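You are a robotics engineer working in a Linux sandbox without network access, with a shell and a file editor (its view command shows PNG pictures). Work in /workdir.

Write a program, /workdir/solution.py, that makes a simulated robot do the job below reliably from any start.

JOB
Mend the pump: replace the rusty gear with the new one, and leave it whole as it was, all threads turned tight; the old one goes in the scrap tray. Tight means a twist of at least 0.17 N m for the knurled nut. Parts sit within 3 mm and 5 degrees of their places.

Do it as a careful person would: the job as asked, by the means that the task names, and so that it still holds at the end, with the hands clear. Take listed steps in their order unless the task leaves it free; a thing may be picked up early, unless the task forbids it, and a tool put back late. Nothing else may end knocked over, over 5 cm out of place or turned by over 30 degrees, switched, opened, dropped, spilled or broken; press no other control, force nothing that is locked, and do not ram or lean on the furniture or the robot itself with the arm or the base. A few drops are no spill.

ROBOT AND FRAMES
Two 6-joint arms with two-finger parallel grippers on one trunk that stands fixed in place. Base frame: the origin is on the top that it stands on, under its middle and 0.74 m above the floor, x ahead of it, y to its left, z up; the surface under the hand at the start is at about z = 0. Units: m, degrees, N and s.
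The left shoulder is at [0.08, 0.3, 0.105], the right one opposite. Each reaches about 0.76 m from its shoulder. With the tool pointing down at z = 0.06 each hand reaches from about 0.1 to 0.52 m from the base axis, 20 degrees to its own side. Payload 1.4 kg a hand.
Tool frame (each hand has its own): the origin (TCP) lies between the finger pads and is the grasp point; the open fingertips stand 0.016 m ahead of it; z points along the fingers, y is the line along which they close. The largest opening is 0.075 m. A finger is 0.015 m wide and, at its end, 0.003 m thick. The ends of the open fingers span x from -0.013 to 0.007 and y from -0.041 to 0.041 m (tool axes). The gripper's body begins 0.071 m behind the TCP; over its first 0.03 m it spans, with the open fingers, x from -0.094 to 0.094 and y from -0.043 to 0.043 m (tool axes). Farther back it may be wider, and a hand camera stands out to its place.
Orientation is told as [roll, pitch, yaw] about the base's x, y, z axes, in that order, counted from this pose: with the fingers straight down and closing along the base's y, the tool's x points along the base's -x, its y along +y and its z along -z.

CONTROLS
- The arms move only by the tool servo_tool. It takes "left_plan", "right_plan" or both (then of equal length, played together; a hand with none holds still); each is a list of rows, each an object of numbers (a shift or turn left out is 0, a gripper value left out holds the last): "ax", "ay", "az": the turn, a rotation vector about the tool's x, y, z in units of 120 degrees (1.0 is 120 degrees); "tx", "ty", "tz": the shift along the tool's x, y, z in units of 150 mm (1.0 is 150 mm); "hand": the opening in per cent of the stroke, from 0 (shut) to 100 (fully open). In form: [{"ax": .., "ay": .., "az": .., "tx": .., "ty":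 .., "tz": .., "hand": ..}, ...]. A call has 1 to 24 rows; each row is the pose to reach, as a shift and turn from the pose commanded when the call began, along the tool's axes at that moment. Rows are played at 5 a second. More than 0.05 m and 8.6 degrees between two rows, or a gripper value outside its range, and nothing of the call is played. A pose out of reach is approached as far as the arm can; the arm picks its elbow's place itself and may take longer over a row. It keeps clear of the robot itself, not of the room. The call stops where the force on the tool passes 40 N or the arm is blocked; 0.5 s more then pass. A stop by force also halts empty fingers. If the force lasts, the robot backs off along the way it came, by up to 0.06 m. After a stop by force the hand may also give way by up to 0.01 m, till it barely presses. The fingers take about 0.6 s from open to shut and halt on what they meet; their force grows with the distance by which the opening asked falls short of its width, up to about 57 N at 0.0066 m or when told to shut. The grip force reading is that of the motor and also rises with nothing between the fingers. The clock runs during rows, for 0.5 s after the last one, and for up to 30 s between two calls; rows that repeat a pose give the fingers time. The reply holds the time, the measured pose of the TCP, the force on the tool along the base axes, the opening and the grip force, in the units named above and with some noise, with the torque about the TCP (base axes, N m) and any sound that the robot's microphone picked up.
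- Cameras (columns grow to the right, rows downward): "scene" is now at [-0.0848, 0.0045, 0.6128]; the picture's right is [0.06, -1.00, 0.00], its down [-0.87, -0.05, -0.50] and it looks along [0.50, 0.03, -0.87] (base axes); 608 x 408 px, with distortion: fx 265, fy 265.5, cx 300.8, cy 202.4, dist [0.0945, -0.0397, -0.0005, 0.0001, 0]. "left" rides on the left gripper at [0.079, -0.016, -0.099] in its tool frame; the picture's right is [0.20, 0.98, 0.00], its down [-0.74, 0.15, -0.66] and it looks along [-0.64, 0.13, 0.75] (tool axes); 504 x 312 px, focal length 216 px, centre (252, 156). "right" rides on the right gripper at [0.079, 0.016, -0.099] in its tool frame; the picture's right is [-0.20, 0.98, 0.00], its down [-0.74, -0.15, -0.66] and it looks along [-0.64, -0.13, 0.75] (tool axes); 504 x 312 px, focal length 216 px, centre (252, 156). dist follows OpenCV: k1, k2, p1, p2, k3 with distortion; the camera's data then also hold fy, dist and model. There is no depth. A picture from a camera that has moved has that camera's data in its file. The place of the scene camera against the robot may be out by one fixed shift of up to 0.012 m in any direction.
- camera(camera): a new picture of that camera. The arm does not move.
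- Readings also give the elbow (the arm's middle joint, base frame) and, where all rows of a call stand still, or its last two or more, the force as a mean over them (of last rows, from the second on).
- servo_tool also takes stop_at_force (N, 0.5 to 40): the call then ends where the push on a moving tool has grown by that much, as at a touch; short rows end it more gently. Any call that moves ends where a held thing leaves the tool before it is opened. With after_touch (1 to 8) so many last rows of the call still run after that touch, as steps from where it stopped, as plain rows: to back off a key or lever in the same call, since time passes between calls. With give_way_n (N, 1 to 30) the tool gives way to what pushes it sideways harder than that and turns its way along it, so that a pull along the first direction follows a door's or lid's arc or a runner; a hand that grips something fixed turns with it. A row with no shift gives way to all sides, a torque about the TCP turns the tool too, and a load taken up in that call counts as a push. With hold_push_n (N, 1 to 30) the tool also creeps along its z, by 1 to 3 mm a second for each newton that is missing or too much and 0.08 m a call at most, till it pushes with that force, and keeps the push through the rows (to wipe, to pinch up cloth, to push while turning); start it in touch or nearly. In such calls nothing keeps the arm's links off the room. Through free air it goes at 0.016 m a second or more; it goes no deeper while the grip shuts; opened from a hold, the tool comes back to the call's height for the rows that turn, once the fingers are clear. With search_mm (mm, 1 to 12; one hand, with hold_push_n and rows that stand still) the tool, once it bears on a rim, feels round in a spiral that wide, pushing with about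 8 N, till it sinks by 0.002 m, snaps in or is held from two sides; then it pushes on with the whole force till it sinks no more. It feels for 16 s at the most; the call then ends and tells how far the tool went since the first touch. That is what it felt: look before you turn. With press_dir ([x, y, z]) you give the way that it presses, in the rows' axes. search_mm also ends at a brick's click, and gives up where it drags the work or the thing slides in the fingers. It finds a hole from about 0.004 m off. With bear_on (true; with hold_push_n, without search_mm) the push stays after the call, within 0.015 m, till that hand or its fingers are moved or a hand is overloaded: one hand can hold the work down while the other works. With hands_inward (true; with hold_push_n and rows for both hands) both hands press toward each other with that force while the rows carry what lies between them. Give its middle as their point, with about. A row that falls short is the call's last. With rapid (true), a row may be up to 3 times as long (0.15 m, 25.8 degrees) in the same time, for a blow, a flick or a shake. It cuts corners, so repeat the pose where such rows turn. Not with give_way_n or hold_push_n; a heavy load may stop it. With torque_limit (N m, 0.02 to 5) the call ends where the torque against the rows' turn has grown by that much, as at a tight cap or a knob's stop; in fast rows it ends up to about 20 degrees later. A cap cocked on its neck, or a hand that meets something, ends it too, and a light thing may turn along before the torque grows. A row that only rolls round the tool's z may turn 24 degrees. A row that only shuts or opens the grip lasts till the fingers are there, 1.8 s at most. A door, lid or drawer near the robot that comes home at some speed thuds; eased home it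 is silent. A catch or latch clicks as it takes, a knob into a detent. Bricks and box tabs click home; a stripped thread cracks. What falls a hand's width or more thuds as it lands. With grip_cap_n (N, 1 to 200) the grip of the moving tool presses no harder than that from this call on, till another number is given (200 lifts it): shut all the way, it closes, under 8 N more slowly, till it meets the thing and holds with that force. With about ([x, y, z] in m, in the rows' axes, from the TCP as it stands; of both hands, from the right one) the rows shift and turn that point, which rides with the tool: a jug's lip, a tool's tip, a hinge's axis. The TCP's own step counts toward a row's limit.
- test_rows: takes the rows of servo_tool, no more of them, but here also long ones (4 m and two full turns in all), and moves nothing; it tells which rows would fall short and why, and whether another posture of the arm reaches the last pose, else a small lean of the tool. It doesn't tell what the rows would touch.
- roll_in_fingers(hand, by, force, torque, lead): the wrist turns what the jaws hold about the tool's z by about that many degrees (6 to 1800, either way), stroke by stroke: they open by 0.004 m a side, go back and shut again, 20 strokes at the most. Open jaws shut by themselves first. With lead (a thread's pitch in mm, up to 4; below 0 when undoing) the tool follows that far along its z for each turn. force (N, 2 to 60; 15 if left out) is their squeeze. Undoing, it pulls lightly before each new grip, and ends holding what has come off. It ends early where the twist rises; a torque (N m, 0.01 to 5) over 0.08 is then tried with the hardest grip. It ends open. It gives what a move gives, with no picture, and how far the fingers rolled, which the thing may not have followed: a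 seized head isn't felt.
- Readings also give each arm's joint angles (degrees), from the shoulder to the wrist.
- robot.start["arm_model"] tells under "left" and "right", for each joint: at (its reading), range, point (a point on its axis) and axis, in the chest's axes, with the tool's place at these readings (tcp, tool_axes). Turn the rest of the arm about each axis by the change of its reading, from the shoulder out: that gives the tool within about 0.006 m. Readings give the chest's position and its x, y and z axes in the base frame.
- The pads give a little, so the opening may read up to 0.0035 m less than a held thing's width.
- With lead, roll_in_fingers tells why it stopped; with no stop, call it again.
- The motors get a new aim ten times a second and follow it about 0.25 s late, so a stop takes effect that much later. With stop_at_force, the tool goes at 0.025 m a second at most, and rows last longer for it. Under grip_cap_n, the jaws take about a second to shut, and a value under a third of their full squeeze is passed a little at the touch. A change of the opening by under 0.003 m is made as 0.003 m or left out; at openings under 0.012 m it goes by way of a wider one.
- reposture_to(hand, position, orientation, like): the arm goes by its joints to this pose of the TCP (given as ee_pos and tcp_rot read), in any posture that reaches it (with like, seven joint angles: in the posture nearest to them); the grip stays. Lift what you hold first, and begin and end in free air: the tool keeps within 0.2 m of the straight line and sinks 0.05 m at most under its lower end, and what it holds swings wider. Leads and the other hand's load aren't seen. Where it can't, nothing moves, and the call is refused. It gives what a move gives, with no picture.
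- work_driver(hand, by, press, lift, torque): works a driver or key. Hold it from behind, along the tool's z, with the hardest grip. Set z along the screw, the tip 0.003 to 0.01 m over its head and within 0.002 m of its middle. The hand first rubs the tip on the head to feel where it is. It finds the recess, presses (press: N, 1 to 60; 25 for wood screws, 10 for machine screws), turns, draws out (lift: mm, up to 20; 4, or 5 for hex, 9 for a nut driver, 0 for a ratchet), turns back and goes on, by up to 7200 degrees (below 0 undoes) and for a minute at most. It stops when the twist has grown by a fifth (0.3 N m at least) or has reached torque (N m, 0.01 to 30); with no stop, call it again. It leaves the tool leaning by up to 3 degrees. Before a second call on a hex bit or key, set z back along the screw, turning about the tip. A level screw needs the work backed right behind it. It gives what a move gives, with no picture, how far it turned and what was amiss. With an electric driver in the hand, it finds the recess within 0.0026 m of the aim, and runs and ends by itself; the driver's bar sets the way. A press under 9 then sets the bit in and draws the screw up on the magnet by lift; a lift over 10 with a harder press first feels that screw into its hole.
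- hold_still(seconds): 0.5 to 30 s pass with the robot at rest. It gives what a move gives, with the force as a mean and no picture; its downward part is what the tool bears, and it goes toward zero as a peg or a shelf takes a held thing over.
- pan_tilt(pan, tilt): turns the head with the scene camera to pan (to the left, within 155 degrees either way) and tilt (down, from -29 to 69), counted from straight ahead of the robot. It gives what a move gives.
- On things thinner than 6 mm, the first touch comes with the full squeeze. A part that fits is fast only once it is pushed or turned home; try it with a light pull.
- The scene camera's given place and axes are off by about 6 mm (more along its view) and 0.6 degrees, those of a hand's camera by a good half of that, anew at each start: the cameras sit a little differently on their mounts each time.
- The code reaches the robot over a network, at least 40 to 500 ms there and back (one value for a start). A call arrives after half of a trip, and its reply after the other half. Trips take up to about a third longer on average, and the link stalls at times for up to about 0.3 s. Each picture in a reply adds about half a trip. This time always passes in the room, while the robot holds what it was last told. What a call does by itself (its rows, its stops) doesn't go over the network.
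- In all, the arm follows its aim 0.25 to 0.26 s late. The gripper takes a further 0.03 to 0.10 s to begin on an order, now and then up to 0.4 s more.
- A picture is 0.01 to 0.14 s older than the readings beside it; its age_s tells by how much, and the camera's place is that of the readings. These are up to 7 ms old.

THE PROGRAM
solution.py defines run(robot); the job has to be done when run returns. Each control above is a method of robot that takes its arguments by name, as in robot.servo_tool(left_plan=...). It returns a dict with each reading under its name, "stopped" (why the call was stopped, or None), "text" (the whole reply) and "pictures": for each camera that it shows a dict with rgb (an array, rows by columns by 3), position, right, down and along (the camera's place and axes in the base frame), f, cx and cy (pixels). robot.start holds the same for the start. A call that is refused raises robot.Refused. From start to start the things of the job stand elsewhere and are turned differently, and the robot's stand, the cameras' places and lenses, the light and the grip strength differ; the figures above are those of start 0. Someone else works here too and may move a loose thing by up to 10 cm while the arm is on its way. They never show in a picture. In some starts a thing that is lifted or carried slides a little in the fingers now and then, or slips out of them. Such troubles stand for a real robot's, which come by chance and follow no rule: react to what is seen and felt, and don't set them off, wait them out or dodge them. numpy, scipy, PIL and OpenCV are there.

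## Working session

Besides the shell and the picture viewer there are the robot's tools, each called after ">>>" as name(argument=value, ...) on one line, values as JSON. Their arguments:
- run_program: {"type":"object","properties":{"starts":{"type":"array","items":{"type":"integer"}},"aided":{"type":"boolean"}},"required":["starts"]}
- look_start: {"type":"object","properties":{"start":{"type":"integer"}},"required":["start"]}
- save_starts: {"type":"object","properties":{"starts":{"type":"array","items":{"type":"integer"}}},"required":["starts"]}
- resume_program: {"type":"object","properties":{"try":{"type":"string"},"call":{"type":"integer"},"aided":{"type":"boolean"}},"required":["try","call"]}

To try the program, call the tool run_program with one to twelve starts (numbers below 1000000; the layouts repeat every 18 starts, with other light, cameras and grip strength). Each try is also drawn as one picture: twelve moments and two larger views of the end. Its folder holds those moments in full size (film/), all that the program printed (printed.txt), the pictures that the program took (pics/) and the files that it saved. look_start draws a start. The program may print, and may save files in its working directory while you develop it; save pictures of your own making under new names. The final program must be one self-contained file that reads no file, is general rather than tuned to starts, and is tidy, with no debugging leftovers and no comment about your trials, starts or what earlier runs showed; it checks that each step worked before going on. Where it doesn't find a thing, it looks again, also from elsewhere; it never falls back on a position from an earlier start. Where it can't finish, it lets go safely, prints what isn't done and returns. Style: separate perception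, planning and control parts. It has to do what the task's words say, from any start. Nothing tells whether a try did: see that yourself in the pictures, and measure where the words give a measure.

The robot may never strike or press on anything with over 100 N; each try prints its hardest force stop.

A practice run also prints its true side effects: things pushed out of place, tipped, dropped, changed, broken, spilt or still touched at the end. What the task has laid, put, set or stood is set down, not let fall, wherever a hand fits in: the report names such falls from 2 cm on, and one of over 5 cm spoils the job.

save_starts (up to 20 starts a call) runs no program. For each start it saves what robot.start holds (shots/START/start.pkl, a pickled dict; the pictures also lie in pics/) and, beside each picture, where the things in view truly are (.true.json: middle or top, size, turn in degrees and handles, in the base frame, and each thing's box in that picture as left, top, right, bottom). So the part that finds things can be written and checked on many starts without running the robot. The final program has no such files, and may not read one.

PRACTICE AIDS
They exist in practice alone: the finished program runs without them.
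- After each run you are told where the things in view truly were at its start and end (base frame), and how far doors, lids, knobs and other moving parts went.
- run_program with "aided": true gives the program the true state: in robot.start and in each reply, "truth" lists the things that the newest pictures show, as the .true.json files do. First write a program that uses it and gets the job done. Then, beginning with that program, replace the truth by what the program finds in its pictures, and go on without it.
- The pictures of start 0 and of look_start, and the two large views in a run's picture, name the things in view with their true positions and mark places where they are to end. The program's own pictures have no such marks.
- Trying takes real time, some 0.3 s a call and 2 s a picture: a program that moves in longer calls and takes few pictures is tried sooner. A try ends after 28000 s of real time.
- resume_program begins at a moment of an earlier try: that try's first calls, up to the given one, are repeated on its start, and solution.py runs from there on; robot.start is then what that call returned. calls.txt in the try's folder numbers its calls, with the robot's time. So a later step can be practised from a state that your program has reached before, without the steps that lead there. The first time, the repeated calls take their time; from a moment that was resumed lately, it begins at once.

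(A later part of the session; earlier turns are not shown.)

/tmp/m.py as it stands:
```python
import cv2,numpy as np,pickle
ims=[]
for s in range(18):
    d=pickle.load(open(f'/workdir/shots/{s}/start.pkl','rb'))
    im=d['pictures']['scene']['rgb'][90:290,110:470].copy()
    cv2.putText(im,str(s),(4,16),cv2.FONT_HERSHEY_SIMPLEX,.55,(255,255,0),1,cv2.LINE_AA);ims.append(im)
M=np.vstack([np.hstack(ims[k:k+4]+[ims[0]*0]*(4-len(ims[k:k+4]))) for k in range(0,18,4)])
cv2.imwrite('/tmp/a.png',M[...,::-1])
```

```bash
cd /workdir && cat src/h_skills.py
```

```text
# ======================================================================================
# Control: the skills of the job
# ======================================================================================

class Slipped(Trouble):
    """The held part has left the fingers."""


GOOD_FIT = 0.33         # the least score at which a shape counts as seen
HOVER = 21 * MM         # from a grip back to where the fingertips are clear of the part
PITCH = 1.25 * MM       # of the studs' thread
THREAD = 8 * MM         # a nut's way from its seat to the end of the thread
TIGHT = 0.45            # N m; the job asks for 0.17, and the reading is off by up to 0.1


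class Mechanic:
    def __init__(self, robot):
        self.robot, self.bench = robot, Bench()
        self.hand = self.planner = self.idle = None
        self.pump_mean = None           # the pump's pose over all sightings; bench.pump.place is that of the latest
        self.held = None                # the part in the hand
        self.hold = self.grasp = None   # its pose in the tool frame: as last seen, and as it was taken

    # ---- getting to know the bench

    def head_views(self, first=None):
        """Pictures of the head's camera, from one direction after the other."""
        if first is not None:
            yield View(first)
        for pan, tilt in ((0, 58), (28, 55), (-28, 55)):
            self.robot.pan_tilt(pan=pan, tilt=tilt)
            yield View(self.robot.camera(camera='scene')['pictures']['scene'])

    def survey(self):
        """Finds the pump and what stands round it, and picks the hand to work with."""
        bench = self.bench
        bench.robot = [(robot_shape(self.robot.start, ('left', 'right')), np.eye(4))]
        for view in self.head_views(self.robot.start['pictures']['scene']):
            if bench.leaflet.place is None:
                bench.leaflet.place = find_leaflet(view)
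            for thing in (bench.pump, bench.tray, bench.rest):
                found = discover(view, thing, bench.bodies(), count=3) if thing.place is None else []
                if found and found[0][1] > GOOD_FIT:
                    thing.place = level(found[0][0], 0.0)
                    log('survey', thing.name, found[0][1], thing.place[:2, 3] / MM, yaw_of(thing.place) / DEG)  #dev
            if all(thing.place is not None for thing in (bench.pump, bench.tray, bench.rest)):
                break
        if bench.pump.place is None:
            raise Trouble('the pump is not to be seen')
        self.gear_hints = list(hints(view, bench.new_gear, bench.bodies(), 5))
        sides = ('left', 'right') if bench.pump.place[1, 3] > 0 else ('right', 'left')
        self.hand, self.idle = (Hand(self.robot, side) for side in sides)
        self.planner = Planner(self.hand, bench)
        y = FOOT_Y[self.idle.side]
        self.idle.go(pointing_down([0.25, 1.45 * y, 0.125], np.sign(y) * 35 * DEG), 0.15, ease=True)
        bench.robot = [(robot_shape(self.idle.reply, sides[1:]), np.eye(4))]

    def calibrate(self):
        """Looks at the pump from several sides to learn where the hand and its camera truly are."""
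        hand, pump = self.hand, self.bench.pump
        rough, sightings = pump.place, 0
        bearing = hand.chain.bearing(rough[:3, 3])
        for back, height, turned in ((0.02, 0.14, 20), (0.02, 0.13, -60), (0, 0.122, 85), (0.09, 0.11, 0), (0, 0.122, -15),
                                     (0.04, 0.13, 50), (0.04, 0.13, -40)):
            tool = pointing_down(pump.place[:3, 3] + UP * height, bearing + turned * DEG) @ pose([back, 0, 0])
            self.travel(tool, STROKE)
            view, shape = hand.look(), self.bench.pump_shape()
            T, score = fit_afresh(view, shape, pump.place)
            if not sightings:
                other, better = fit_afresh(view, shape, pump.place @ spin(np.pi))
                if better > score:
                    T, score, rough = other, better, rough @ spin(np.pi)
            log('calibrate', score, mmdeg(gap(pump.place, view.place @ T)))  #dev
            if score > 0.45:
                pump.place = hand.calibration.add('pump', rough, (0.01, 0.01, 2 * DEG), hand.angles, hand.slack, T)
                sightings += 1
                log('   cal', hand.calibration.values[:7] / DEG, pump.place[:2, 3] / MM, yaw_of(pump.place) / DEG)  #dev
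            if sightings == 5:
                break
        if sightings < 3:
            raise Trouble("the hand's camera does not make out the pump")
        self.pump_mean = pump.place

    # ---- looking

    def look(self):
        """A picture of the hand's camera; it also tells how the held part sits in the fingers."""
        view = self.hand.look()
        if self.held:
            hold, score = fit_in_hand(view, self.held, self.grasp)
            if score > GOOD_FIT:
                self.hold = hold
                if np.abs(gap(self.grasp, hold) / np.r_[[2 * MM] * 3, [3 * DEG] * 3]).max() > 1:
                    self.grasp = hold
            view.blockers.append((self.held.shape, view.tool @ self.hold))
            check_held(self, view)  #dev
        return view

    def sight_pump(self):
        view, shape = self.look(), self.bench.pump_shape()
        T, score = view.fit(shape, inv(view.place) @ self.pump_mean, view.tool, np.r_[[1.5 * MM] * 3, [0.4 * DEG] * 3])
        if score < 0.42:
            T, score = max((T, score), fit_afresh(view, shape, self.pump_mean), key=lambda fit: fit[1])
        log('   pump', score, mmdeg(gap(self.pump_mean, view.place @ T)))  #dev
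        if score < GOOD_FIT:
            raise Trouble('the pump is not where it was')
        self.bench.pump.place = view.place @ T
        return view

    def rise(self, part, highest=16 * MM):
        """How far above its seat a part sits in the pump and its tilt; None if it is not there."""
        view, bench = self.sight_pump(), self.bench
        rise, tilt, score = rise_on_pump(view, part, bench.pump.place, part.seat,
                                         [(bench.pump_shape(part), bench.pump.place)], highest)
        log('   rise', part.name, rise / MM, tilt / DEG, score, truth_of(self, part))  #dev
        return (rise, tilt) if score > GOOD_FIT else None

    def spot(self, thing, view=None):
        """Looks for a loose thing in one picture, first where it was. True if it is there."""
        view, bodies = view or self.look(), self.bench.bodies(thing)
        place, score = None, 0.0
        if thing.place is not None:
            turns = (0,) if not thing.period else (-0.33, 0, 0.33) if thing.period < 90 * DEG else (0,)
            guesses = [thing.place @ spin(share * thing.period) for share in turns]
            place, score = locate(view, thing, guesses, bodies, 18 * MM)
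        if score < thing.good_fit + 0.05:
            bodies = [body for body in bodies if body[0] is not self.bench.rest.shape]
            place, score = max([(place, score)] + discover(view, thing, bodies), key=lambda fit: fit[1])
        log('   spot', thing.name, score, None if place is None else np.r_[place[:3, 3] / MM, yaw_of(place) / DEG],  #dev
            None if place is None or thing.place is None else mmdeg(gap(thing.place, place)), truth_of(self, thing))  #dev
        if score > thing.good_fit:
            thing.place = level(place)
        return score > thing.good_fit

    def seek(self, thing, leads=()):
        """Finds a loose thing: where it was, where it may be, and then all over the bench."""
        for point in self.search_points(thing, leads):
            viewpoint = self.planner.viewpoint(np.r_[point, 0])
            if viewpoint is not None:
                self.travel(viewpoint, None if self.held else STROKE)
                if self.spot(thing):
                    return
        thing.place = None
        raise Trouble(f'the {thing.name} is not to be found')

    def search_points(self, thing, leads):
        last = [] if thing.place is None else [thing.place[:2, 3]]
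        yield from [*last, *leads]
        robot = (robot_shape(self.hand.reply, ('left', 'right')), np.eye(4))
        view = next(self.head_views())
        yield from hints(view, thing, self.bench.bodies(thing) + [robot], 3)
        centre = (last or leads or [self.bench.pump.place[:2, 3]])[0]
        points = GRID[35:-40:35, 45:-20:40].reshape(-1, 2)
        yield from points[np.argsort(np.linalg.norm(points - centre, axis=1))]

    # ---- moving, taking and setting down

    def check_hold(self):
        if self.held and self.hand.opening < 0.55 * self.held.width:
            log('SLIPPED', self.held.name, self.hand.opening, brief(self.hand.reply))  #dev
            raise Slipped(f'the {self.held.name} slipped from the fingers')

    def move(self, target, speed=0.05, free=True, ease=False):
        whole = self.hand.go(target, speed, free, ease)
        self.check_hold()
        return whole

    def travel(self, target, opening=None):
        """Goes over everything to a pose in free air."""
        hand, load = self.hand, [(self.held.shape, self.hold)] if self.held else []
        path = self.planner.route(target, load, hand.opening if opening is None else opening)
        whole = hand.follow(path, None if opening is None else {min(2, len(path) - 1): opening}, rapid=not load)
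        self.check_hold()
        if not whole:
            self.move(moved(hand.pose, UP * 0.02), ease=True)
            hand.find_aim()
            raise Trouble('the hand was stopped on its way')
        hand.find_aim()
        log('travelled', len(path), 'rows', mmdeg(gap(hand.pose, target)))  #dev

    def close_on(self, part, place):
        """Shuts the fingers on a part that stands at this pose."""
        hand = self.hand
        hand.grip(0)
        log('closed on', part.name, hand.opening / MM, hand.reply[hand.side + '_finger_force'])  #dev
        if not part.fits(hand.opening):
            hand.grip(part.snug if part.mounted else part.opening)
            self.move(backed(hand.pose, HOVER), ease=True)
            raise Trouble(f'the fingers missed the {part.name}')
        hold = inv(hand.pose) @ place
        hold[1, 3] -= apply(hold, part.grip)[1]
        self.held, self.hold, self.grasp = part, hold, hold

    def let_go(self, back=HOVER):
        """Opens the fingers and draws them back. Returns where the part was left."""
        hand, part = self.hand, self.held
        hand.relax()
        place = hand.pose @ self.hold
        self.held = None
        hand.grip(part.snug if part.mounted else part.opening)
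        self.move(backed(hand.pose, back), ease=True)
        return place

    def pick_up(self, part, for_pump):
        """Takes a loose part from where it stands; for the pump, in a grip that it can be put in with."""
        hand, planner = self.hand, self.planner
        for _ in range(4):
            grips = planner.grips(part)
            first = next(grips, None)
            if first is None:
                raise Trouble(f'the hand cannot get at the {part.name}')
            suited = (grip for grip in itertools.chain([first], grips) if self.suits_pump(part, inv(grip)))
            grip = next(suited, first) if for_pump else first
            tool = part.place @ grip
            self.travel(backed(tool, HOVER + 0.025), part.opening)
            if not self.spot(part):
                self.seek(part)
            elif norm((part.place @ pose(part.grip) - tool @ inv(grip) @ pose(part.grip))[:3, 3]) < 15 * MM and (
                    part.is_round or norm(gap(tool, part.place @ grip)[3:]) < 10 * DEG):
                break
        else:
            raise Trouble(f'the {part.name} does not stay put')

        def target():
            return pose(apply(part.place, grip[:3, 3]), tool[:3, :3]) if part.is_round else part.place @ grip

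        self.move(backed(target(), HOVER - 3 * MM))
        if not self.spot(part) or norm((target() - tool)[:3, 3]) > 20 * MM:
            raise Trouble(f'the {part.name} has moved')
        hand.settle(backed(target(), HOVER - 6 * MM), 1.2 * MM, 2)
        self.move(target(), 0.03, free=False)
        log('at grip', mmdeg(gap(hand.pose, target())))  #dev
        self.close_on(part, part.place)
        part.place = None
        self.move(moved(hand.pose, UP * 0.012), 0.03, ease=True)

    def suits_pump(self, part, hold):
        return tilt_of(TOOL_DOWN @ hold[:3, :3]) < 5 * DEG and next(self.planner.seatings(part, hold), None) is not None

    def fetch(self, part):
        """Ends with the part in the hand, held so that it can be put into the pump."""
        for _ in range(4):
            if self.held is not part:
                if part.place is None:
                    self.seek(part)
                self.pick_up(part, for_pump=True)
            self.look()
            if self.suits_pump(part, self.hold):
                return
            self.park(part)
        raise Trouble(f'no grip of the {part.name} suits the pump')

    def lower(self, tool, beyond=14 * MM):
        """Goes down to a pose, and so far beyond it, until something bears the load. Returns the height over the pose."""
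        hand = self.hand
        height = (hand.pose - tool)[2, 3]
        while height > -beyond:
            height = max(height - 14 * MM, -3.5 * MM) if height > 0 else height - 4 * MM
            self.move(moved(tool, UP * height), 0.025, free=False)
            if (hand.pose - tool)[2, 3] > height + 3 * MM:
                break
        log('lowered', mmdeg(gap(tool, hand.pose)), hand.force, height / MM)  #dev
        return (hand.pose - tool)[2, 3]

    def park(self, part):
        """Sets the held part down on the rest or on the bench."""
        bench = self.bench
        for _ in range(4):
            place = self.planner.parking(part, self.hold)
            self.travel(moved(place @ inv(self.hold), UP * 0.03))
            view = self.look()
            if place[2, 3] > 0:
                before = bench.rest.place
                if not self.spot(bench.rest, view):
                    bench.rest.place = None
                    continue
                if norm((bench.rest.place - before)[:3, 3]) > 25 * MM:
                    continue
                place = self.planner.parking(part, self.hold)
            if self.lower(place @ inv(self.hold)) < 8 * MM:
                tips = lowest([(self.hand.shape, self.hand.pose)])
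                left = self.let_go(HOVER + 5 * MM)
                part.place = level(left, left[2, 3] if place[2, 3] > 0 else min(tips, left[2, 3]))
                self.spot(part)
                return
            self.move(moved(self.hand.pose, UP * 0.025), ease=True)
            view = self.look()
            for other in bench.loose_things(part)[1:]:
                self.spot(other, view)
        raise Trouble(f'the {part.name} cannot be set down')

    def scrap(self, part):
        """Sets the held part down in the tray."""
        tray = self.bench.tray
        self.seek(tray)
        for _ in range(3):
            before, tool = tray.place, self.planner.into_tray(part, self.hold)
            self.travel(moved(tool, UP * 0.045))
            if not self.spot(tray):
                self.seek(tray)
            elif norm((tray.place - before)[:3, 3]) < 12 * MM:
                break
        self.lower(moved(tool, (tray.place - before)[:3, 3]), 20 * MM)
        part.place = self.let_go(HOVER + 15 * MM)

    # ---- at the pump

    def reach_into_pump(self, grip, opening):
        """Brings the open fingers to a pose that is given in the pump's frame."""
        pump = self.bench.pump
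        self.travel(backed(pump.place @ grip, HOVER + 6 * MM), opening)
        self.sight_pump()
        self.move(backed(pump.place @ grip, HOVER - 4 * MM), ease=True)
        self.move(pump.place @ grip, 0.03)
        self.hand.settle(pump.place @ grip, 1.0 * MM, 2)

    def height_in_pump(self):
        return (inv(self.bench.pump.place) @ self.hand.pose @ self.hold)[2, 3]

    def draw_out(self, part, pull):
        """Draws the held part straight up out of the pump; the motors aim up to `pull` beyond where it sticks."""
        hand, up = self.hand, self.bench.pump.place[:3, 2]
        start, first = hand.pose, self.height_in_pump()
        lift = 0.0
        while self.height_in_pump() < part.mouth + 2 * MM:
            lift += 12 * MM if lift < 20 * MM or self.height_in_pump() - first > lift - 6 * MM else 7 * MM
            if lift - (self.height_in_pump() - first) > pull:
                self.move(start, free=False)
                self.let_go()
                raise Trouble(f'the {part.name} does not come out')
            self.move(moved(start, up * lift), 0.025, free=False, ease=True)
            log('drawn', lift / MM, (self.height_in_pump() - first) / MM, hand.force, brief(hand.reply))  #dev
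        part.mounted, part.place = False, None

    def take_out(self, part):
        grip = self.planner.mounted_grip(part)
        self.reach_into_pump(grip, part.snug)
        self.close_on(part, self.bench.pump.place @ part.seat)
        self.draw_out(part, 65 * MM if part is self.bench.sprocket else 25 * MM)

    def put_in(self, part, seat, depth):
        """Threads the held part onto its pins, down to `depth` over its seat."""
        hand, pump = self.hand, self.bench.pump

        def tool(height, aside=(0, 0, 0)):
            return pump.place @ moved(seat, (*aside[:2], height - seat[2, 3]), UP * aside[2]) @ inv(self.hold)

        height, bottom = part.mouth, seat[2, 3] + depth
        self.travel(tool(height + 16 * MM))
        self.sight_pump()
        for aside in np.array([(0, 0, 0)] * 3 + [(1, 0, 0.5), (-1, 0, -0.5), (0, 1, -0.5), (0, -1, 0.5), (0, 0, 0),
                                                 (0, 2, 0), (0, -2, 0), (2, 0, 0), (-2, 0, 0)]) * (MM, MM, DEG):
            self.move(tool(height + 5 * MM, aside), 0.03, ease=True)
            self.sight_pump()
            hand.settle(tool(height + 3 * MM, aside), point=self.hold[:3, 3])
            goal = height + 3 * MM
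            while self.height_in_pump() < goal + 3 * MM and goal > bottom - 3 * MM:
                goal = max(goal - 9 * MM, bottom - 4 * MM)
                self.move(tool(goal, aside), 0.015, free=False)
                log('   down', goal / MM, mmdeg(gap(seat, inv(pump.place) @ hand.pose @ self.hold)), hand.force, brief(hand.reply))  #dev
            height = self.height_in_pump()
            if height < bottom + 2.2 * MM:
                return
            self.sight_pump()
            log('blocked', mmdeg(gap(seat, inv(pump.place) @ hand.pose @ self.hold)))  #dev
        self.draw_out(part, 25 * MM)
        raise Trouble(f'the {part.name} does not go in')

    def confirm_seated(self, part):
        found = self.rise(part)
        if found is None or found[0] > 1.6 * MM or found[1] > 3 * DEG:
            raise Trouble(f'the {part.name} is not on its seat')

    def install(self, part):
        self.fetch(part)
        seat = next(self.planner.seatings(part, self.hold))
        self.put_in(part, seat, 0)
        part.seat, part.mounted = seat, True
        self.let_go()
        self.confirm_seated(part)

    def click_on(self, part):
        hand = self.hand
        self.fetch(part)
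        seat = next(self.planner.seatings(part, self.hold))
        self.put_in(part, seat, 3 * MM)
        part.mounted = True
        home = self.bench.pump.place @ seat @ inv(self.hold)
        for push in np.arange(8, 60, 7) * MM:
            self.move(moved(home, -UP * push), 0.02, free=False)
            log('   push', push / MM, mmdeg(gap(home, hand.pose)), hand.force, brief(hand.reply))  #dev
            if 'snap' in hand.reply['text'] or hand.reply['stopped']:
                break
        self.move(home, free=False)
        self.move(moved(home, UP * 6 * MM), 0.02, free=False)
        log('   pull', mmdeg(gap(home, hand.pose)), hand.force, brief(hand.reply))  #dev
        self.let_go()
        self.confirm_seated(part)

    # ---- the nuts

    def stud(self, nut):
        """The pose of the tool's place on a stud when its nut is down."""
        return self.bench.pump.place @ pose(apply(nut.seat, nut.grip))

    def about_stud(self, nut, marks, openings=None, **options):
        """Leads the tool through one (heading, rise) on a stud after the other; `openings` go by the marks' numbers.
        False if it was stopped."""
        hand, centre = self.hand, self.stud(nut)
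        points, rows = [marks[0]], [0]
        for before, mark in zip(marks, marks[1:]):
            points += list(np.linspace(before, mark, int(abs(mark[0] - before[0]) / (22.6 * DEG)) + 2)[1:])
            rows.append(len(points) - 1)
        path = [hand.motor_angles(centre @ pointing_down(UP * rise + self.trim, yaw)) for yaw, rise in points]
        openings = {rows[number]: opening for number, opening in (openings or {}).items()}
        whole = hand.follow(path, openings, free=False, rapid=True, **options)
        log('   stroke', marks[-1][0] / DEG, marks[-1][1] / MM, 'at', (inv(centre) @ hand.pose)[:3, 3] / MM, 'o', hand.opening / MM,  #dev
            'F', hand.force, 'M', hand.moment, 'lag', (hand.aim - hand.angles)[5] / DEG, hand.reply['clock'], brief(hand.reply))  #dev
        return whole

    def regrip(self, nut, rise, now, first):
        """Opens the fingers at the heading `now` and shuts them on the nut again at the heading `first`."""
        whole = self.about_stud(nut, [(now, rise)] * 3 + [(first, rise)] * 5, {1: nut.snug, 5: 0})
        if not whole or not nut.fits(self.hand.opening):
            raise Trouble(f'the fingers lost the {nut.name}')
        error = (inv(self.stud(nut)) @ self.hand.pose)[:3, 3] - UP * rise
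        self.trim = np.clip(self.trim - 0.5 * error, -4 * MM, 4 * MM)

    def unscrew(self, nut):
        """Ends with the nut off its stud, in the hand."""
        hand, rise, self.trim = self.hand, 0.0, np.zeros(3)
        now, _ = self.planner.stroke(self.stud(nut), 0, 6 * MM)
        self.reach_into_pump(pointing_down(apply(nut.seat, nut.grip), now), nut.snug)
        for _ in range(30):
            first, last = self.planner.stroke(self.stud(nut), rise, rise + 2 * MM)
            self.regrip(nut, rise, now, first)
            now, rise = last, min(rise + PITCH * (last - first) / (360 * DEG), THREAD)
            pull = 14 * MM if rise > THREAD - 1 * MM else 0
            if not self.about_stud(nut, [(first, rise), (last - 45 * DEG, rise), (last, rise + pull), (last, rise + pull)]):
                raise Trouble(f'the hand was stopped at the {nut.name}')
            if (inv(self.stud(nut)) @ hand.pose)[2, 3] > rise + 4.5 * MM:
                self.held = nut
                self.hold = self.grasp = inv(pointing_down(nut.grip, last))
                self.draw_out(nut, 20 * MM)
                return
        raise Trouble(f'the {nut.name} does not come off')

    def screw_on(self, nut):
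        hand = self.hand
        self.fetch(nut)
        _, last = self.planner.stroke(self.stud(nut), 5 * MM, 9 * MM)
        self.put_in(nut, next(self.planner.seatings(nut, self.hold, last)), THREAD + 0.5 * MM)
        nut.mounted, self.held = True, None
        self.tighten(nut, self.height_in_pump() - nut.seat[2, 3], last)
        hand.relax()
        hand.grip(nut.snug)
        self.move(backed(hand.pose, HOVER), ease=True)
        self.confirm_seated(nut)

    def tighten(self, nut, top, now):
        """Runs the gripped nut down in swift strokes, and then in short steps until the twist is high enough."""
        hand, run, self.trim = self.hand, 0.0, np.zeros(3)
        for stroke in range(24):
            rise = top - min(run, THREAD)
            first, last = self.planner.stroke(self.stud(nut), rise, rise + 1 * MM)
            if stroke:
                self.regrip(nut, rise, now, last)
                now = last
            while now > first + 1 * DEG:
                twist = hand.moment[2]
                step = 5 * DEG if twist > 0.6 * TIGHT else 20 * DEG if run > THREAD - 2 * MM else 180 * DEG
                step = min(step, now - first)
                guard = {'torque_limit': TIGHT} if step > 20 * DEG else {}
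                if not self.about_stud(nut, [(now, rise - 2 * MM), (now - step, rise - 3 * MM)], **guard):
                    raise Trouble(f'the {nut.name} jams on its way down')
                now, run = now - step, run + PITCH * step / (360 * DEG)
                if hand.moment[2] > TIGHT:
                    return
        raise Trouble(f'the {nut.name} does not get tight')
```

```bash
cd /workdir && cat dev/build.sh dev/hooks.py dev/rec.py dev/m.py dev/ld.py dev/s.py dev/drops.py dev/t_fall.py dev/fake.py dev/vis.py; ls runs; df -h /workdir | tail -1
```

```text
#!/bin/bash
cd /workdir; cat src/*.py dev/rec.py dev/hooks.py "$@" > solution.py; python3 -c "import ast;ast.parse(open('solution.py').read())"
def _last_truth(robot):
    for e in reversed(robot.log):
        if e[0] == 'camera': return e[2].get('truth') or []
    return []
_NAMES = {'rusty gear': 'rusty gear', 'new gear': 'new gear', 'wear plate': 'wear plate', 'cover': 'cover', 'first nut': 'nut', 'second nut': 'nut', 'sprocket': 'sprocket', 'scrap tray': 'scrap tray', 'ribbed rest': 'rest'}
def truth_of(M, thing):
    return 'T:' + ' '.join(f"({t['centre'][0]*1e3:.0f},{t['centre'][1]*1e3:.0f},{t['foot_top_z'][0]*1e3:.0f} y{t['yaw']:.0f} t{t['tilt']})" for t in _last_truth(M.robot) if _NAMES.get(thing.name, '?') in t['name'] and 'centre' in t)
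def check_held(M, view):
    T = inv(M.bench.pump.place) @ M.hand.pose @ M.hold
    log('   held at', T[:3, 3] / MM, tilt_of(T) / DEG, 'hold', M.hold[:3, 3] / MM, truth_of(M, M.held))
def play(robot, job, first=0, last=99):
    global _robot; _robot = robot
    for k, (name, step) in enumerate(job.steps()):
        if first <= k <= last:
            log('=====', k, name, 'clock', job.mechanic.hand.reply['clock'] if job.mechanic.hand else 0)
            step()
            checkpoint(robot, str(k + 1), job)
def play_on(robot, job, first=0, last=99):
    """Nominal run with crude retries, to see what the troubles look like."""
    global _robot; _robot = robot; M = job.mechanic
    import traceback
    for k, (name, step) in enumerate(job.steps()):
        if first <= k <= last:
            log('=====', k, name, 'clock', M.hand.reply['clock'] if M.hand else 0)
            try: step()
            except Trouble as t:
                log('TROUBLE', t, traceback.format_exc()[-600:]); checkpoint(robot, 'trouble', job); print('TROUBLE at', k, name, t)
                if isinstance(t, Slipped):
                    part, M.held = M.held, None; at = (M.hand.pose @ M.hold)[:3, 3]; log('slip at', at / MM)
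                    M.hand.look(); log(truth_of(M, part)); M.hand.find_aim()
                    M.travel(M.planner.viewpoint(np.r_[at[:2], 0]), STROKE); M.hand.look(); log(truth_of(M, part))
                    robot.camera(camera='scene'); log(truth_of(M, part))
                return
            checkpoint(robot, str(k + 1), job)

import pickle as _pickle, builtins as _b
_robot = None
_out = open('log.txt', 'w')
def log(*a):
    _b.print(_robot.n if _robot else '', *[np.round(x, 2) if isinstance(x, (np.ndarray, float, np.floating)) else x for x in a], file=_out); _out.flush()
np.set_printoptions(suppress=True, linewidth=200)
class _Rec:
    def __init__(s, robot):
        s._r = robot; s.start = robot.start; s.Refused = robot.Refused; s.log = [('start', {}, robot.start)]; s.n = 0
    def __getattr__(s, name):
        f = getattr(s._r, name)
        def g(**kw):
            r = f(**kw); s.n += 1; s.log.append((name, kw, r)); return r
        return g
    def note(s, **kw): s.log.append(('note', kw, {}))
    def save(s): _pickle.dump(s.log, open('log.pkl', 'wb'))
def mmdeg(g): return np.r_[g[:3] / MM, g[3:] / DEG]
def brief(r):
    keep = [l for l in r['text'].split('\n') if not l.startswith(('left_', 'right_', 'chest', 'head', 'clock', 'left joints allow', 'right joints allow'))]
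    return ' | '.join(keep) + (' STOPPED:' + str(r['stopped']) if r['stopped'] else '')
def run(robot):
    rec = _Rec(robot)
    try: main(rec)
    finally: rec.save()
class _P(_pickle.Pickler):
    def persistent_id(s, o):
        if isinstance(o, _Rec): return 'robot'
        if isinstance(o, type) and globals().get(o.__name__) is o and o.__module__ == __name__: return 'class ' + o.__name__
class _U(_pickle.Unpickler):
    def persistent_load(s, p): return s.robot if p == 'robot' else globals()[p[6:]]
def checkpoint(robot, name, obj):
    log('CHECKPOINT', name, 'call', robot.n)
    with open(f'cp_{name}.pkl', 'wb') as f: _P(f).dump((robot.n, obj))
def restore(robot, run, name):
    u = _U(open(f'/workdir/runs/{run}/cp_{name}.pkl', 'rb')); u.robot = robot
    robot.n, obj = u.load(); robot.log += [('skipped', {}, {})] * robot.n
    return obj
def catch_up(robot, hands, run, upto):
    old = [e for e in _pickle.load(open(f'/workdir/runs/{run}/log.pkl', 'rb')) if e[0] != 'note']
    for name, kw, r in old[robot.n + 1:upto + 1]:
        robot.log.append((name, kw, r))
        for H in hands:
            if name == 'servo_tool' and H.side + '_plan' in kw:
                w = kw[H.side + '_plan'][-1]
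                step = pose(np.array([w['tx'], w['ty'], w['tz']]) * .15, turn(np.array([w['ax'], w['ay'], w['az']]) * 120 * DEG))
                H.aim = H.chain.inverse(H.chain.forward(H.aim) @ step, np.array(r[H.side + '_joint angles'])[JOINTS] * DEG)
            if H.side + '_ee_pos' in r: H.take(r)
    robot.n = upto
def main(robot):
    job = Job(robot); M = job.mechanic; B = job.bench
    rng = np.random.default_rng(int(abs(robot.start['left_force'][0] * 1e3 + robot.start['left_ee_pos'][2] * 1e6)))
    play(robot, job, 0, 2); H = M.hand
    def drop(part, target):
        path = M.planner.route(target, [(part.shape, M.hold)], H.opening)
        near = [k for k, a in enumerate(path) if norm((H.pose_at(a) - B.pump.place)[:2, 3]) < 0.11 and k > 0] or [1]
        k = min(rng.choice(near), len(path) - 1)
        M.held = None; part.place = None
        H.follow(path[:k + 2], {max(0, k - 1): part.opening}); H.find_aim()
        at = (H.pose @ M.hold)[:3, 3]
        log('DROP', part.name, at / MM); checkpoint(robot, 'drop_' + part.name.replace(' ', '_'), job)
        robot.note(drop=part.name)
        H.look(); log(truth_of(M, part))
        c = B.pump.place[:3, 3] * (1, 1, 0); bearing = H.chain.bearing(c)
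        for back, height, turned in ((0.02, 0.14, 0), (0.02, 0.13, -80), (0.02, 0.13, 85)):
            try: M.travel(pointing_down(c + UP * height, bearing + turned * DEG) @ pose([back, 0, 0]), STROKE)
            except Trouble as t: log('T', t); continue
            H.look(); log('VIEW', part.name, truth_of(M, part))
        seen = []
        for e in robot.log[::-1]:
            if e[0] == 'note': break
            if e[0] == 'camera': seen += [t for t in e[2].get('truth') or [] if _NAMES[part.name] in t['name'] and 'centre' in t]
        seen = [t for t in seen if all(norm(np.array(t['centre']) - k) > 0.004 for k in known)]
        if part in B.nuts: seen = [t for t in seen if not (part is B.nuts[0] and norm(np.array(t['centre'][:2]) - (B.pump.place @ B.nuts[1].seat)[:2, 3]) < 0.02 and t['tilt'] == 0 and t['centre'][2] > 0.07)]
        if seen:
            t = seen[0]; p = np.array(t['centre']); known.append(p); log('LANDED', part.name, t, (p - c) / MM)
            for turned in (-40, 40):
                tool = pointing_down(p + UP * 0.1, H.chain.bearing(p) + turned * DEG) @ pose([0.02, 0, 0])
                tool[2, 3] = max(tool[2, 3], 0.125) if norm((p - c)[:2]) < 0.16 else tool[2, 3]
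                a = H.eased(tool, p)
                try:
                    if a is not None and M.planner.is_free(H.pose_at(a), STROKE, None, 0.012): M.travel(H.pose_at(a), STROKE); H.look(); log('CLOSE', part.name, truth_of(M, part))
                except Trouble as t: log('T', t)
        else: log('LANDED', part.name, 'unseen')
    known = []
    def off_and_drop(part):
        (M.unscrew if part in B.nuts else M.take_out)(part)
        if part is B.old_gear: drop(part, moved(M.planner.into_tray(part, M.hold), UP * 0.045))
        else: drop(part, moved(M.planner.parking(part, M.hold) @ inv(M.hold), UP * 0.03))
    def in_and_drop(part):
        M.fetch(part); seat = next(M.planner.seatings(part, M.hold))
        drop(part, B.pump.place @ moved(seat, UP * (part.mouth + 0.016 - seat[2, 3])) @ inv(M.hold))
    try:
        if rng.random() < 0.5:
            for part in (B.sprocket, *B.nuts, B.cover): off_and_drop(part)
        else:
            play(robot, job, 3, 7)
            off_and_drop(B.old_gear)
            for part in (B.new_gear, B.nuts[0], B.sprocket, B.plate, B.cover): in_and_drop(part)
    except Trouble as t:
        log('TROUBLE', t)
import os,sys,glob,pickle
_cwd=os.getcwd(); os.chdir('/tmp')
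__name__='__ld__'
exec(compile(open('/workdir/solution.py').read(),'solution','exec'))
os.chdir(_cwd)
_src=open('/workdir/dev/vis.py').read(); exec(_src[_src.index('def draw'):_src.index('def read_pose')])
def log(*a): print(*[np.round(x, 2) if isinstance(x, (np.ndarray, float, np.floating)) else x for x in a])
class _R:
    Refused=Exception
    def camera(s,camera): return s.next
def openrun(prefix,cp):
    run=os.path.basename(glob.glob(f'/workdir/runs/{prefix}*')[0]); R=_R(); R.log=[]
    job=restore(R,run,str(cp)); R.log=[e for e in pickle.load(open(f'/workdir/runs/{run}/log.pkl','rb')) if e[0]!='note']
    return job,R
def view_at(job,R,n):
    H=job.mechanic.hand
    for e in R.log[max(0,n-6):n]:
        if H.side+'_ee_pos' in e[2]: H.take(e[2])
    R.next=R.log[n][2]; return H.look()
import sys,glob,cv2,numpy as np,pickle
items=[a.split(':') for a in sys.argv[2:]]; cols=int(sys.argv[1])
ims=[]
for run,n in items:
    log=[e for e in pickle.load(open(glob.glob(f'/workdir/runs/{run}/log.pkl')[0],'rb')) if e[0]!='note']
    n=int(n); cam=log[n][1].get('camera','scene'); im=log[n][2]['pictures'][cam]['rgb']
    if cam!='scene': im=im[::-1,::-1]
    im=np.ascontiguousarray(((im/255.)**.7*255).astype('u1'))
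    cv2.putText(im,f'{run}:{n}',(4,16),cv2.FONT_HERSHEY_SIMPLEX,.5,(255,255,0),1,cv2.LINE_AA);ims.append(im)
H=max(i.shape[0] for i in ims);W=max(i.shape[1] for i in ims);rows=-(-len(ims)//cols)
M=np.zeros((rows*H,cols*W,3),'u1')
for k,i in enumerate(ims): M[k//cols*H:k//cols*H+i.shape[0],k%cols*W:k%cols*W+i.shape[1]]=i
cv2.imwrite('/tmp/a.png',M[...,::-1])
exec(open('/workdir/dev/ld.py').read())
PUMP = {4:(.29,.15),6:(.29,.15),7:(.29,.15),9:(.34,.05),12:(.34,.05),15:(.34,.1),17:(.34,.1)}
def drops(only=None):
    """Yields (tag, job, part, views, true centre in the calibrated frame or None, tilt, other fallen centres)."""
    for d in ['/workdir/runs/027_start21'] + [f'/workdir/runs/025_start{s}' for s in (6, 10)]:
        run = os.path.basename(d); start = int(run.split('start')[1]); true_pump = np.r_[PUMP.get(start % 18, (.34, .15)), 0]
        lines = open(d + '/log.txt').read().split('\n'); others = []
        events = [(int(l.split()[0]), l) for l in lines if ' DROP ' in l or ' SLIPPED ' in l and run < '026']
        for n0, l in events:
            name = [n for n in ('sprocket', 'first nut', 'second nut', 'cover', 'wear plate', 'rusty gear', 'new gear') if n in l][0]
            if only and not any(o in name for o in only): skip = True
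            else: skip = False
            job, R = openrun(run, 'drop_' + name.replace(' ', '_') if 'DROP' in l else 'trouble'); M = job.mechanic; H = M.hand; B = job.bench
            B.shapes = {}; M.held = None
            part = [p for p in B.parts if p.name == name][0]; part.place = None; part.mounted = False
            last = [int(x.split()[0]) for x in lines if (f'CLOSE {name}' in x or f'LANDED {name}' in x) and int(x.split()[0]) > n0]
            last = max(last) if last else n0 + 4
            views, truth = [], []
            for n in range(n0, min(last + 1, len(R.log))):
                nm, kw, r = R.log[n]
                if H.side + '_ee_pos' in r: H.take(r)
                if nm == 'camera' and kw['camera'] == H.side:
                    truth += [t for t in r.get('truth') or [] if _NAMES[name] in t['name'] and 'centre' in t]
                    if not skip: R.next = r; v = H.look(); v.call = n; views.append(v)
            centre = tilt = None
            cands = [(apply(M.pump_mean, np.array(t['centre']) - true_pump), t['tilt']) for t in truth]
            known = [apply(p.place if not p.mounted else M.pump_mean @ p.seat, p.middle) for p in B.nuts if p is not part and (p.mounted or p.place is not None)] if 'nut' in name else []
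            cands = [c for c in cands if all(norm(c[0] - k) > 0.009 for k in known + [o for o, nm in others if 'nut' in nm and 'nut' in name])]
            if cands: centre, tilt = cands[-1]
            if not skip: yield f'{run[:3]}s{start}:{name}', job, part, views, centre, tilt, [o for o, _ in others]
            if centre is not None: others.append((centre, name))
if __name__ == '__ld__' and sys.argv[0].endswith('drops.py'):
    for tag, job, part, views, centre, tilt, others in drops():
        print(tag, [v.call for v in views], None if centre is None else np.round(centre / MM), tilt)
exec(open('/workdir/dev/drops.py').read())
import time, json
def fresh(job, start):
    B = job.bench; N = Bench(); M = job.mechanic
    for a, b in zip(N.parts + [N.pump, N.tray, N.rest, N.leaflet], B.parts + [B.pump, B.tray, B.rest, B.leaflet]):
        a.place = b.place
        if isinstance(a, Part): a.mounted = b.mounted; a.seat = b.seat
    N.robot = [(robot_shape(M.idle.reply, ['right']), np.eye(4))]; N.pump.place = M.pump_mean
    d = {t['name']: t for t in json.load(open(f'/workdir/shots/{start}/pics/000_scene.true.json'))['things'] if 'centre' in t}
    tl = d['leaflet']; y = (tl['yaw'] + 90) * DEG; foot = np.array(tl['centre'][:2]) - .0965 * np.array([np.cos(y), np.sin(y)])
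    back = M.pump_mean @ inv(pose(d['pump cover']['centre'][:2] + [0]))
    N.leaflet.place = back @ pose([*foot, 0]) @ spin(y) @ pose([.003, 0, 0])
    N.tray.place = M.pump_mean @ inv(M.hand.calibration.marks['pump'][0]) @ B.tray.place
    return N
def sight(B, M, v):
    T, score = v.fit(B.pump_shape(), inv(v.place) @ M.pump_mean, v.tool, np.r_[[1.5 * MM] * 3, [0.4 * DEG] * 3])
    B.pump.place = v.place @ T if score > 0.42 else M.pump_mean
if sys.argv[0].endswith('t_fall.py'):
  for tag, job, part, views, centre, tilt, others in drops(sys.argv[1:]):
    if centre is None: continue
    B = fresh(job, int(tag.split(':')[0][4:])); part = [p for p in B.parts if p.name == part.name][0]; t0 = time.time()
    line = f'{tag:19s} t{tilt:3d} '; h = Hunt(part, B); h.ruled_out += others
    for v in views[:4]: sight(B, job.mechanic, v); h.add(v)
    for p in h.leads(4):
        if any(norm(p - o) < 0.035 for o in others): line += ' o'; continue
        w, T = h.identify(p); q = apply(T, part.middle)
        line += f' {"T" if norm(q - centre) < 0.015 else "F"}{len(h.showing(p))}:{w:.2f}'
        if w > 0.6 and norm(q - centre) > 0.015: line += str(np.round(apply(inv(B.pump.place), q) / MM).astype(int))
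    for v in views[4:]: sight(B, job.mechanic, v); h.add(v)
    w, T = h.identify(centre + np.array([4, -4, 4]) * MM)
    print(line, f'=> {w:.2f} t{tilt_of(T) / DEG:.0f} e{norm(apply(T, part.middle) - centre) / MM:.0f} {time.time() - t0:.0f}s', flush=True)
"""Offline smoke test: an ideal arm, no pictures."""
import os; os.chdir('/tmp')
exec(open('/workdir/solution.py').read())
import pickle,time
class Fake:
    class Refused(Exception): pass
    def __init__(s,n):
        s.start=pickle.load(open(f'/workdir/shots/{n}/start.pkl','rb')); s.r=dict(s.start); s.C={k:Chain(s.start,k) for k in ('left','right')}
        s.q={k:np.array(s.start[k+'_joint angles'])[JOINTS]*DEG for k in s.C}; s.log=[]; s.n=0
    def servo_tool(s,**kw):
        side='left' if 'left_plan' in kw else 'right'; C=s.C[side]; T0=C.forward(s.q[side]); r=dict(s.r)
        for w in kw[side+'_plan']:
            T=T0@pose(np.array([w['tx'],w['ty'],w['tz']])*.15,turn(np.array([w['ax'],w['ay'],w['az']])*120*DEG)); s.q[side]=C.inverse(T,s.q[side])
            if 'hand' in w: r[side+'_opening']=w['hand']*.00075
        a=np.zeros(7); a[JOINTS]=s.q[side]/DEG; r[side+'_joint angles']=a; r[side+'_ee_pos']=T[:3,3]; r[side+'_tcp_rot']=Rotation.from_matrix(T[:3,:3]@TOOL_DOWN).as_euler('xyz',degrees=True)
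        r['stopped']=None; r['text']=''; s.r=r; return r
if __name__=='__main__':
  import json,sys
  for n in eval(sys.argv[1]):
    R=Fake(n); M=Mechanic(R); t=time.time(); M.survey(); B=M.bench; P=M.planner; H=M.hand
    d={t['name']:t for t in json.load(open(f'/workdir/shots/{n}/pics/000_scene.true.json'))['things'] if 'centre' in t}
    B.new_gear.place=pose(d['new gear']['centre'][:2]+[0]); B.pump.place=pose(d['pump cover']['centre'][:2]+[0]); out=[n]
    def tr(T,o=None):
        t=time.time(); load=[(M.held.shape,M.hold)] if M.held else []
        p=P.route(T,load,o or H.opening); H.follow(p,{0:o} if o else None); return f'{len(p)}r/{max(H.pose_at(q)[2,3] for q in p)*1e3:.0f}/{time.time()-t:.1f}s'
    out.append(tr(P.viewpoint(B.new_gear.place[:3,3])))
    for part in (B.sprocket,*B.nuts,B.cover,B.plate,B.old_gear):
        if part in B.nuts:
            w=[P.stroke(M.stud(part),z,z+.0015) for z in (0,.004,.008)]; out.append(np.round(np.array(w)/DEG).tolist()); g=pointing_down(apply(part.seat,part.grip),w[-1][1])
        else: g=P.mounted_grip(part); out.append(round(heading(g)/DEG))
        out.append(tr(backed(B.pump.place@g,.027),part.opening)); M.held=part; M.hold=inv(g)@part.seat; part.mounted=False
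        H.go(backed(B.pump.place@g,part.mouth-part.seat[2,3]+.004),ease=True)
        if part is B.old_gear:
            out.append(tr(P.viewpoint(B.tray.place[:3,3]))); T=P.into_tray(part,M.hold); out+=['tray lean',round(tilt_of(T[:3,:3]@TOOL_DOWN)/DEG),tr(moved(T,UP*.045))]
        else:
            pl=P.parking(part,M.hold); out+=[(pl[:2,3]*1e3).round().tolist(),round(yaw_of(pl)/DEG),tr(moved(pl@inv(M.hold),UP*.03))]; part.place=pl
        M.held=None; H.go(backed(H.pose,.02),ease=True)
    for part in (B.new_gear,B.plate,B.cover,*B.nuts,B.sprocket):
        gs=list(itertools.islice(P.grips(part),12)); ok=[g for g in gs if M.suits_pump(part,inv(g))]
        out+=[part.name,len(gs),len(ok),round(heading(part.place@gs[0])/DEG),round(tilt_of(gs[0][:3,:3]@TOOL_DOWN)/DEG)]
        if ok: out.append(round(heading(next(P.seatings(part,inv(ok[0])))@ok[0])/DEG))
        part.place=None; part.mounted=True
    print(*out)
import sys; sys.path.insert(0,'/workdir/dev')
import glob, pickle
for _f in sorted(glob.glob('/workdir/src/*.py')): exec(compile(open(_f).read(),_f,'exec'))
from util import load
np.set_printoptions(suppress=True,precision=4,linewidth=170)
def draw(view, bodies, s=3, crop=None, rot=True, blockers=True, label=None, g=.7):
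    im=cv2.resize(((view.rgb/255.)**g*255).astype('u1'),None,fx=s,fy=s,interpolation=cv2.INTER_CUBIC)
    cols=[(0,255,0),(255,0,255),(255,255,0),(0,255,255),(255,80,80),(255,255,255)]
    for k,(sh,T) in enumerate(bodies):
        idx=view.visible(sh,T,[b for j,b in enumerate(bodies) if j!=k],blockers)
        for u,v in (view.project(apply(T,sh.points[idx]))+.5)*s-.5:
            u,v=int(round(u)),int(round(v)); im[v:v+(2 if s>3 else 1),u:u+2]=cols[k%6]
    if rot: im=im[::-1,::-1]
    if crop is not None:
        x0,y0,x1,y1=[int(c*s) for c in crop]; im=im[y0:y1,x0:x1]
    im=np.ascontiguousarray(im)
    if label: cv2.putText(im,label,(4,14),cv2.FONT_HERSHEY_SIMPLEX,.45,(255,255,0),1,cv2.LINE_AA)
    return im
def tile(ims, cols, out='/tmp/a.png'):
    H=max(i.shape[0] for i in ims);W=max(i.shape[1] for i in ims);rows=-(-len(ims)//cols)
    M=np.zeros((rows*H,cols*W,3),'u1')
    for k,i in enumerate(ims): M[k//cols*H:k//cols*H+i.shape[0],k%cols*W:k%cols*W+i.shape[1]]=i
    cv2.imwrite(out,M[...,::-1])
def read_pose(r,side):
    return pose(r[side+'_ee_pos'],Rotation.from_euler('xyz',r[side+'_tcp_rot'],degrees=True).as_matrix()@TOOL_DOWN)
002_start2
003_start2
003_start6
004_start2
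005_start2
006_start2
007_start2
008_start2
009_start2
010_start2
011_start2
012_start2
013_start2
016_start0
017_start0
018_start0
019_start0
020_start0
021_start0
022_start0
023_start1
023_start3
023_start4
023_start5
023_start7
023_start9
024_start5
025_start10
025_start11
025_start12
025_start13
025_start14
025_start15
025_start16
025_start2
025_start6
025_start7
025_start8
025_start9
026_start2
027_start18
027_start19
027_start20
027_start21
027_start22
027_start26
027_start27
027_start29
027_start32
027_start33
027_start34
027_start35
/dev/vda        252G  2.3G   79G   3% /
```

```bash
cd /workdir && sed -n 1,400p runs/023_start1/log.txt | cut -c1-190 | awk 'NR<75'
```

```text
0 ===== 0 survey the bench clock 0
0 survey pump 0.51 [349.76 156.38] -0.79
0 survey scrap tray 0.56 [246.86 -85.36] 82.29
0 survey ribbed rest 0.59 [382.5  390.49] -0.62
0 mount 0.71 [-0.95 -4.24 -3.56  0.05 -0.02  0.03]
0 mount 0.72 [ 1.   -6.67  0.95  0.11  0.29  0.09]
1 CHECKPOINT 1 call 1
1 ===== 1 find the pump with the hand clock 0.0
2 travelled 7 rows [ 1.95 -2.69 -1.   -0.22 -0.34 -0.22]
3 calibrate 0.54 [-14.67  -1.12  -1.44   0.57   2.2    1.13]
3    cal [-0.21 -0.17 -0.38 -1.64  0.4  -0.76  0.17] [349.04 153.05] -0.22
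4 travelled 8 rows [0.85 2.49 0.46 0.25 0.17 0.08]
5 calibrate 0.57 [ 1.15 -0.95  0.17 -0.25  0.14 -0.26]
5    cal [ 0.09 -0.18 -0.34 -1.75  0.6   0.28  0.17] [349.3  151.34] 0.35
6 travelled 15 rows [ 0.19  0.41 -0.63  0.27  0.16 -0.01]
7 calibrate 0.6 [-0.18 -1.4  -0.09  0.18  0.06  0.01]
7    cal [-0.05  0.18 -0.81 -1.71  0.57  0.03  0.12] [351.26 150.54] 0.2
8 travelled 9 rows [-0.38 -0.47 -0.42 -0.16  0.16  0.15]
9 calibrate 0.58 [-0.04 -0.26 -0.19  0.19  0.11 -0.09]
9    cal [-0.03  0.22 -0.86 -1.73  0.54  0.12  0.13] [351.52 150.11] 0.28
10 travelled 5 rows [-0.38  1.03 -0.17  0.2   0.04 -0.05]
11 calibrate 0.57 [-0.94  0.18  0.14 -0.05  0.1  -0.07]
11    cal [-0.08  0.15 -0.77 -1.76  0.54 -0.03  0.13] [351.3  150.56] 0.17
11 CHECKPOINT 2 call 11
11 ===== 2 find the new gear clock 24.1
12 travelled 4 rows [-2.   -1.71 -1.39 -0.2   0.2   0.14]
13    spot new gear 0.46 [436.59 156.3   -0.33  -0.96] None T:(427,154,0 y35 t0)
13 CHECKPOINT 3 call 13
13 ===== 3 take off the sprocket clock 27.4
14 travelled 8 rows [-0.01 -0.04  0.55 -0.   -0.48  0.22]
15    pump 0.56 [ 0.07 -0.24  0.18 -0.13  0.04 -0.14]
17    settled [ 0.3  -0.    0.6   0.13  0.16  0.11] 0
18 closed on sprocket 33.1 57.6
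19 drawn 12.0 1.16 [ -6.1   5.4 -13. ] 
20 drawn 24.0 1.41 [ -6.2   6.4 -19.4] 
21 drawn 31.0 2.24 [ -8.6   6.5 -24.6] 
22 drawn 38.0 2.66 [ -7.9   6.9 -27.2] 
23 drawn 45.0 49.26 [-2.   2.4 -3. ] heard: pop
24 travelled 11 rows [ 1.53  0.89  0.8   0.05 -0.   -0.41]
25    in hand sprocket 0.47 [ 0.63 -0.16  0.17 -0.06 -0.85  0.13] 0.49 [-0.09 -0.07  0.98 -0.13 -2.29  0.24]
25    held at [-117.08   -0.6    28.76] 0.78 hold [ 0.87 -0.18 15.25] T:(223,151,26 y-90 t3)
28 lowered [-0.73  0.47  2.    0.31  0.31  0.06] [-1.2 -2.6  8.6] -3.5
32    spot sprocket 0.41 [235.25 150.16   0.17   0.55] [ 0.42 -0.8  -0.91 -0.03  0.01  0.47] T:(224,152,0 y-90 t0)
32 CHECKPOINT 4 call 32
32 ===== 4 take off the first nut clock 63.3
33 travelled 10 rows [-1.07  0.08  2.03 -0.14 -0.15  0.07]
34    pump 0.56 [0.23 0.47 0.26 0.08 0.18 0.03]
36    settled [ 0.42 -0.31 -1.43 -0.09 -0.02 -0.1 ] 0
37    stroke -108.94 0.0 at [ 0.53 -0.67  0.18] o 24.9 F [0.5 0.5 2.8] M [-0.12 -0.07  0.05] lag -0.34 74.7 
38    stroke 71.06 0.62 at [ 0.02 -0.42  0.51] o 24.9 F [ 5.1 -2.6  1.3] M [ 0.27  0.27 -0.06] lag 0.29 77.7 
39    stroke -108.94 0.62 at [ 0.36 -0.07  1.56] o 24.7 F [2.2 0.  0.5] M [0.05 0.05 0.08] lag -0.49 82.2 
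40    stroke 71.06 1.25 at [-0.   -0.7   1.72] o 24.7 F [ 4.9 -3.4  2.3] M [ 0.29  0.36 -0.06] lag 0.21 85.4 
41    stroke -108.94 1.25 at [0.48 0.12 0.62] o 24.5 F [ 4.1 -1.1  1.1] M [-0.01  0.07  0.08] lag -0.29 89.8 
42    stroke 71.06 1.88 at [-0.29 -0.53  1.2 ] o 24.5 F [ 4.3 -3.3  1.7] M [ 0.28  0.33 -0.07] lag 0.27 92.9 
43    stroke -108.94 1.88 at [ 0.44 -0.07  1.94] o 24.5 F [ 5.5 -1.7  2.1] M [0.21 0.38 0.12] lag -0.22 97.3 
44    stroke 71.06 2.5 at [-0.31 -0.51  2.48] o 24.5 F [ 4.2 -3.1  1.2] M [ 0.18  0.19 -0.05] lag 0.55 100.4 
45    stroke -108.94 2.5 at [0.44 0.26 3.26] o 24.5 F [ 3.7 -0.5  0.9] M [0.01 0.15 0.05] lag -0.23 105.0 
46    stroke 71.06 3.12 at [-0.41 -0.62  3.33] o 24.3 F [ 2.8 -2.9  0.6] M [ 0.11  0.01 -0.09] lag 0.57 108.1 
47    stroke -108.94 3.12 at [ 0.16 -0.18  2.27] o 24.1 F [ 5.6 -0.9  1.9] M [0.12 0.41 0.06] lag -0.07 112.7 
48    stroke 71.06 3.75 at [-0.21 -0.63  2.62] o 23.9 F [ 3.9 -2.9  2.3] M [ 0.3   0.26 -0.09] lag 0.38 115.7 
49    stroke -108.94 3.75 at [ 0.3  -0.27  4.43] o 23.9 F [ 3.9 -0.5  1.9] M [0.   0.14 0.04] lag -0.38 120.1 
50    stroke 71.06 4.38 at [-0.14 -0.44  4.65] o 23.4 F [ 4.9 -3.   2.1] M [ 0.31  0.25 -0.07] lag 0.26 123.3 
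51    stroke -108.94 4.38 at [ 0.13 -0.28  3.98] o 23.4 F [ 6.4 -0.9  1.4] M [0.14 0.41 0.09] lag -0.11 127.8 
52    stroke 71.06 5.0 at [-0.11 -0.1   4.2 ] o 23.4 F [ 5.5 -2.4  2.2] M [ 0.28  0.3  -0.1 ] lag 0.42 130.8 
53    stroke -108.94 5.0 at [0.42 0.04 4.99] o 23.4 F [4.1 0.2 0. ] M [-0.01  0.15  0.07] lag -0.4 135.4 
54    stroke 71.06 5.62 at [-0.35 -0.83  5.43] o 23.4 F [ 1.  -3.4  0.4] M [ 0.21  0.23 -0.05] lag 0.2 138.6 
55    stroke -108.94 5.62 at [ 0.29 -0.07  5.9 ] o 23.4 F [ 4.2 -1.8  1.6] M [0.1  0.25 0.12] lag -0.38 143.1 
56    stroke 71.06 13.25 at [-0.87 -0.52  6.47] o 23.4 F [ 1.9 -2.  -3.3] M [-0.04 -0.3  -0.13] lag 0.52 146.4 
57    stroke -108.94 6.25 at [0.33 0.46 5.49] o 23.4 F [ 4.3 -2.   1.3] M [0.01 0.15 0.08] lag -0.08 151.1 
58    stroke 71.06 13.87 at [-1.18 -0.7   6.36] o 23.4 F [-0.1 -1.9 -3.5] M [-0.03 -0.31 -0.06] lag 0.67 154.5 
59    stroke -108.94 6.87 at [ 0.27 -0.56  7.1 ] o 23.4 F [ 4.4 -1.1  1.5] M [-0.05  0.18  0.03] lag 0.02 159.2 
60    stroke 71.06 14.5 at [-0.77 -0.12  7.71] o 23.4 F [ 1.7 -3.  -2.2] M [ 0.03 -0.24 -0.12] lag 0.61 162.5 
61    stroke -108.94 7.5 at [ 0.28 -0.04  7.36] o 23.4 F [ 3.8 -1.6  0.7] M [0.01 0.09 0.03] lag -0.07 167.2 
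62    stroke 71.06 15.0 at [-3.66  0.85 13.52] o 23.4 F [-0.3 -1.2 -2.3] M [-0.02  0.   -0.04] lag 0.27 170.7 
```

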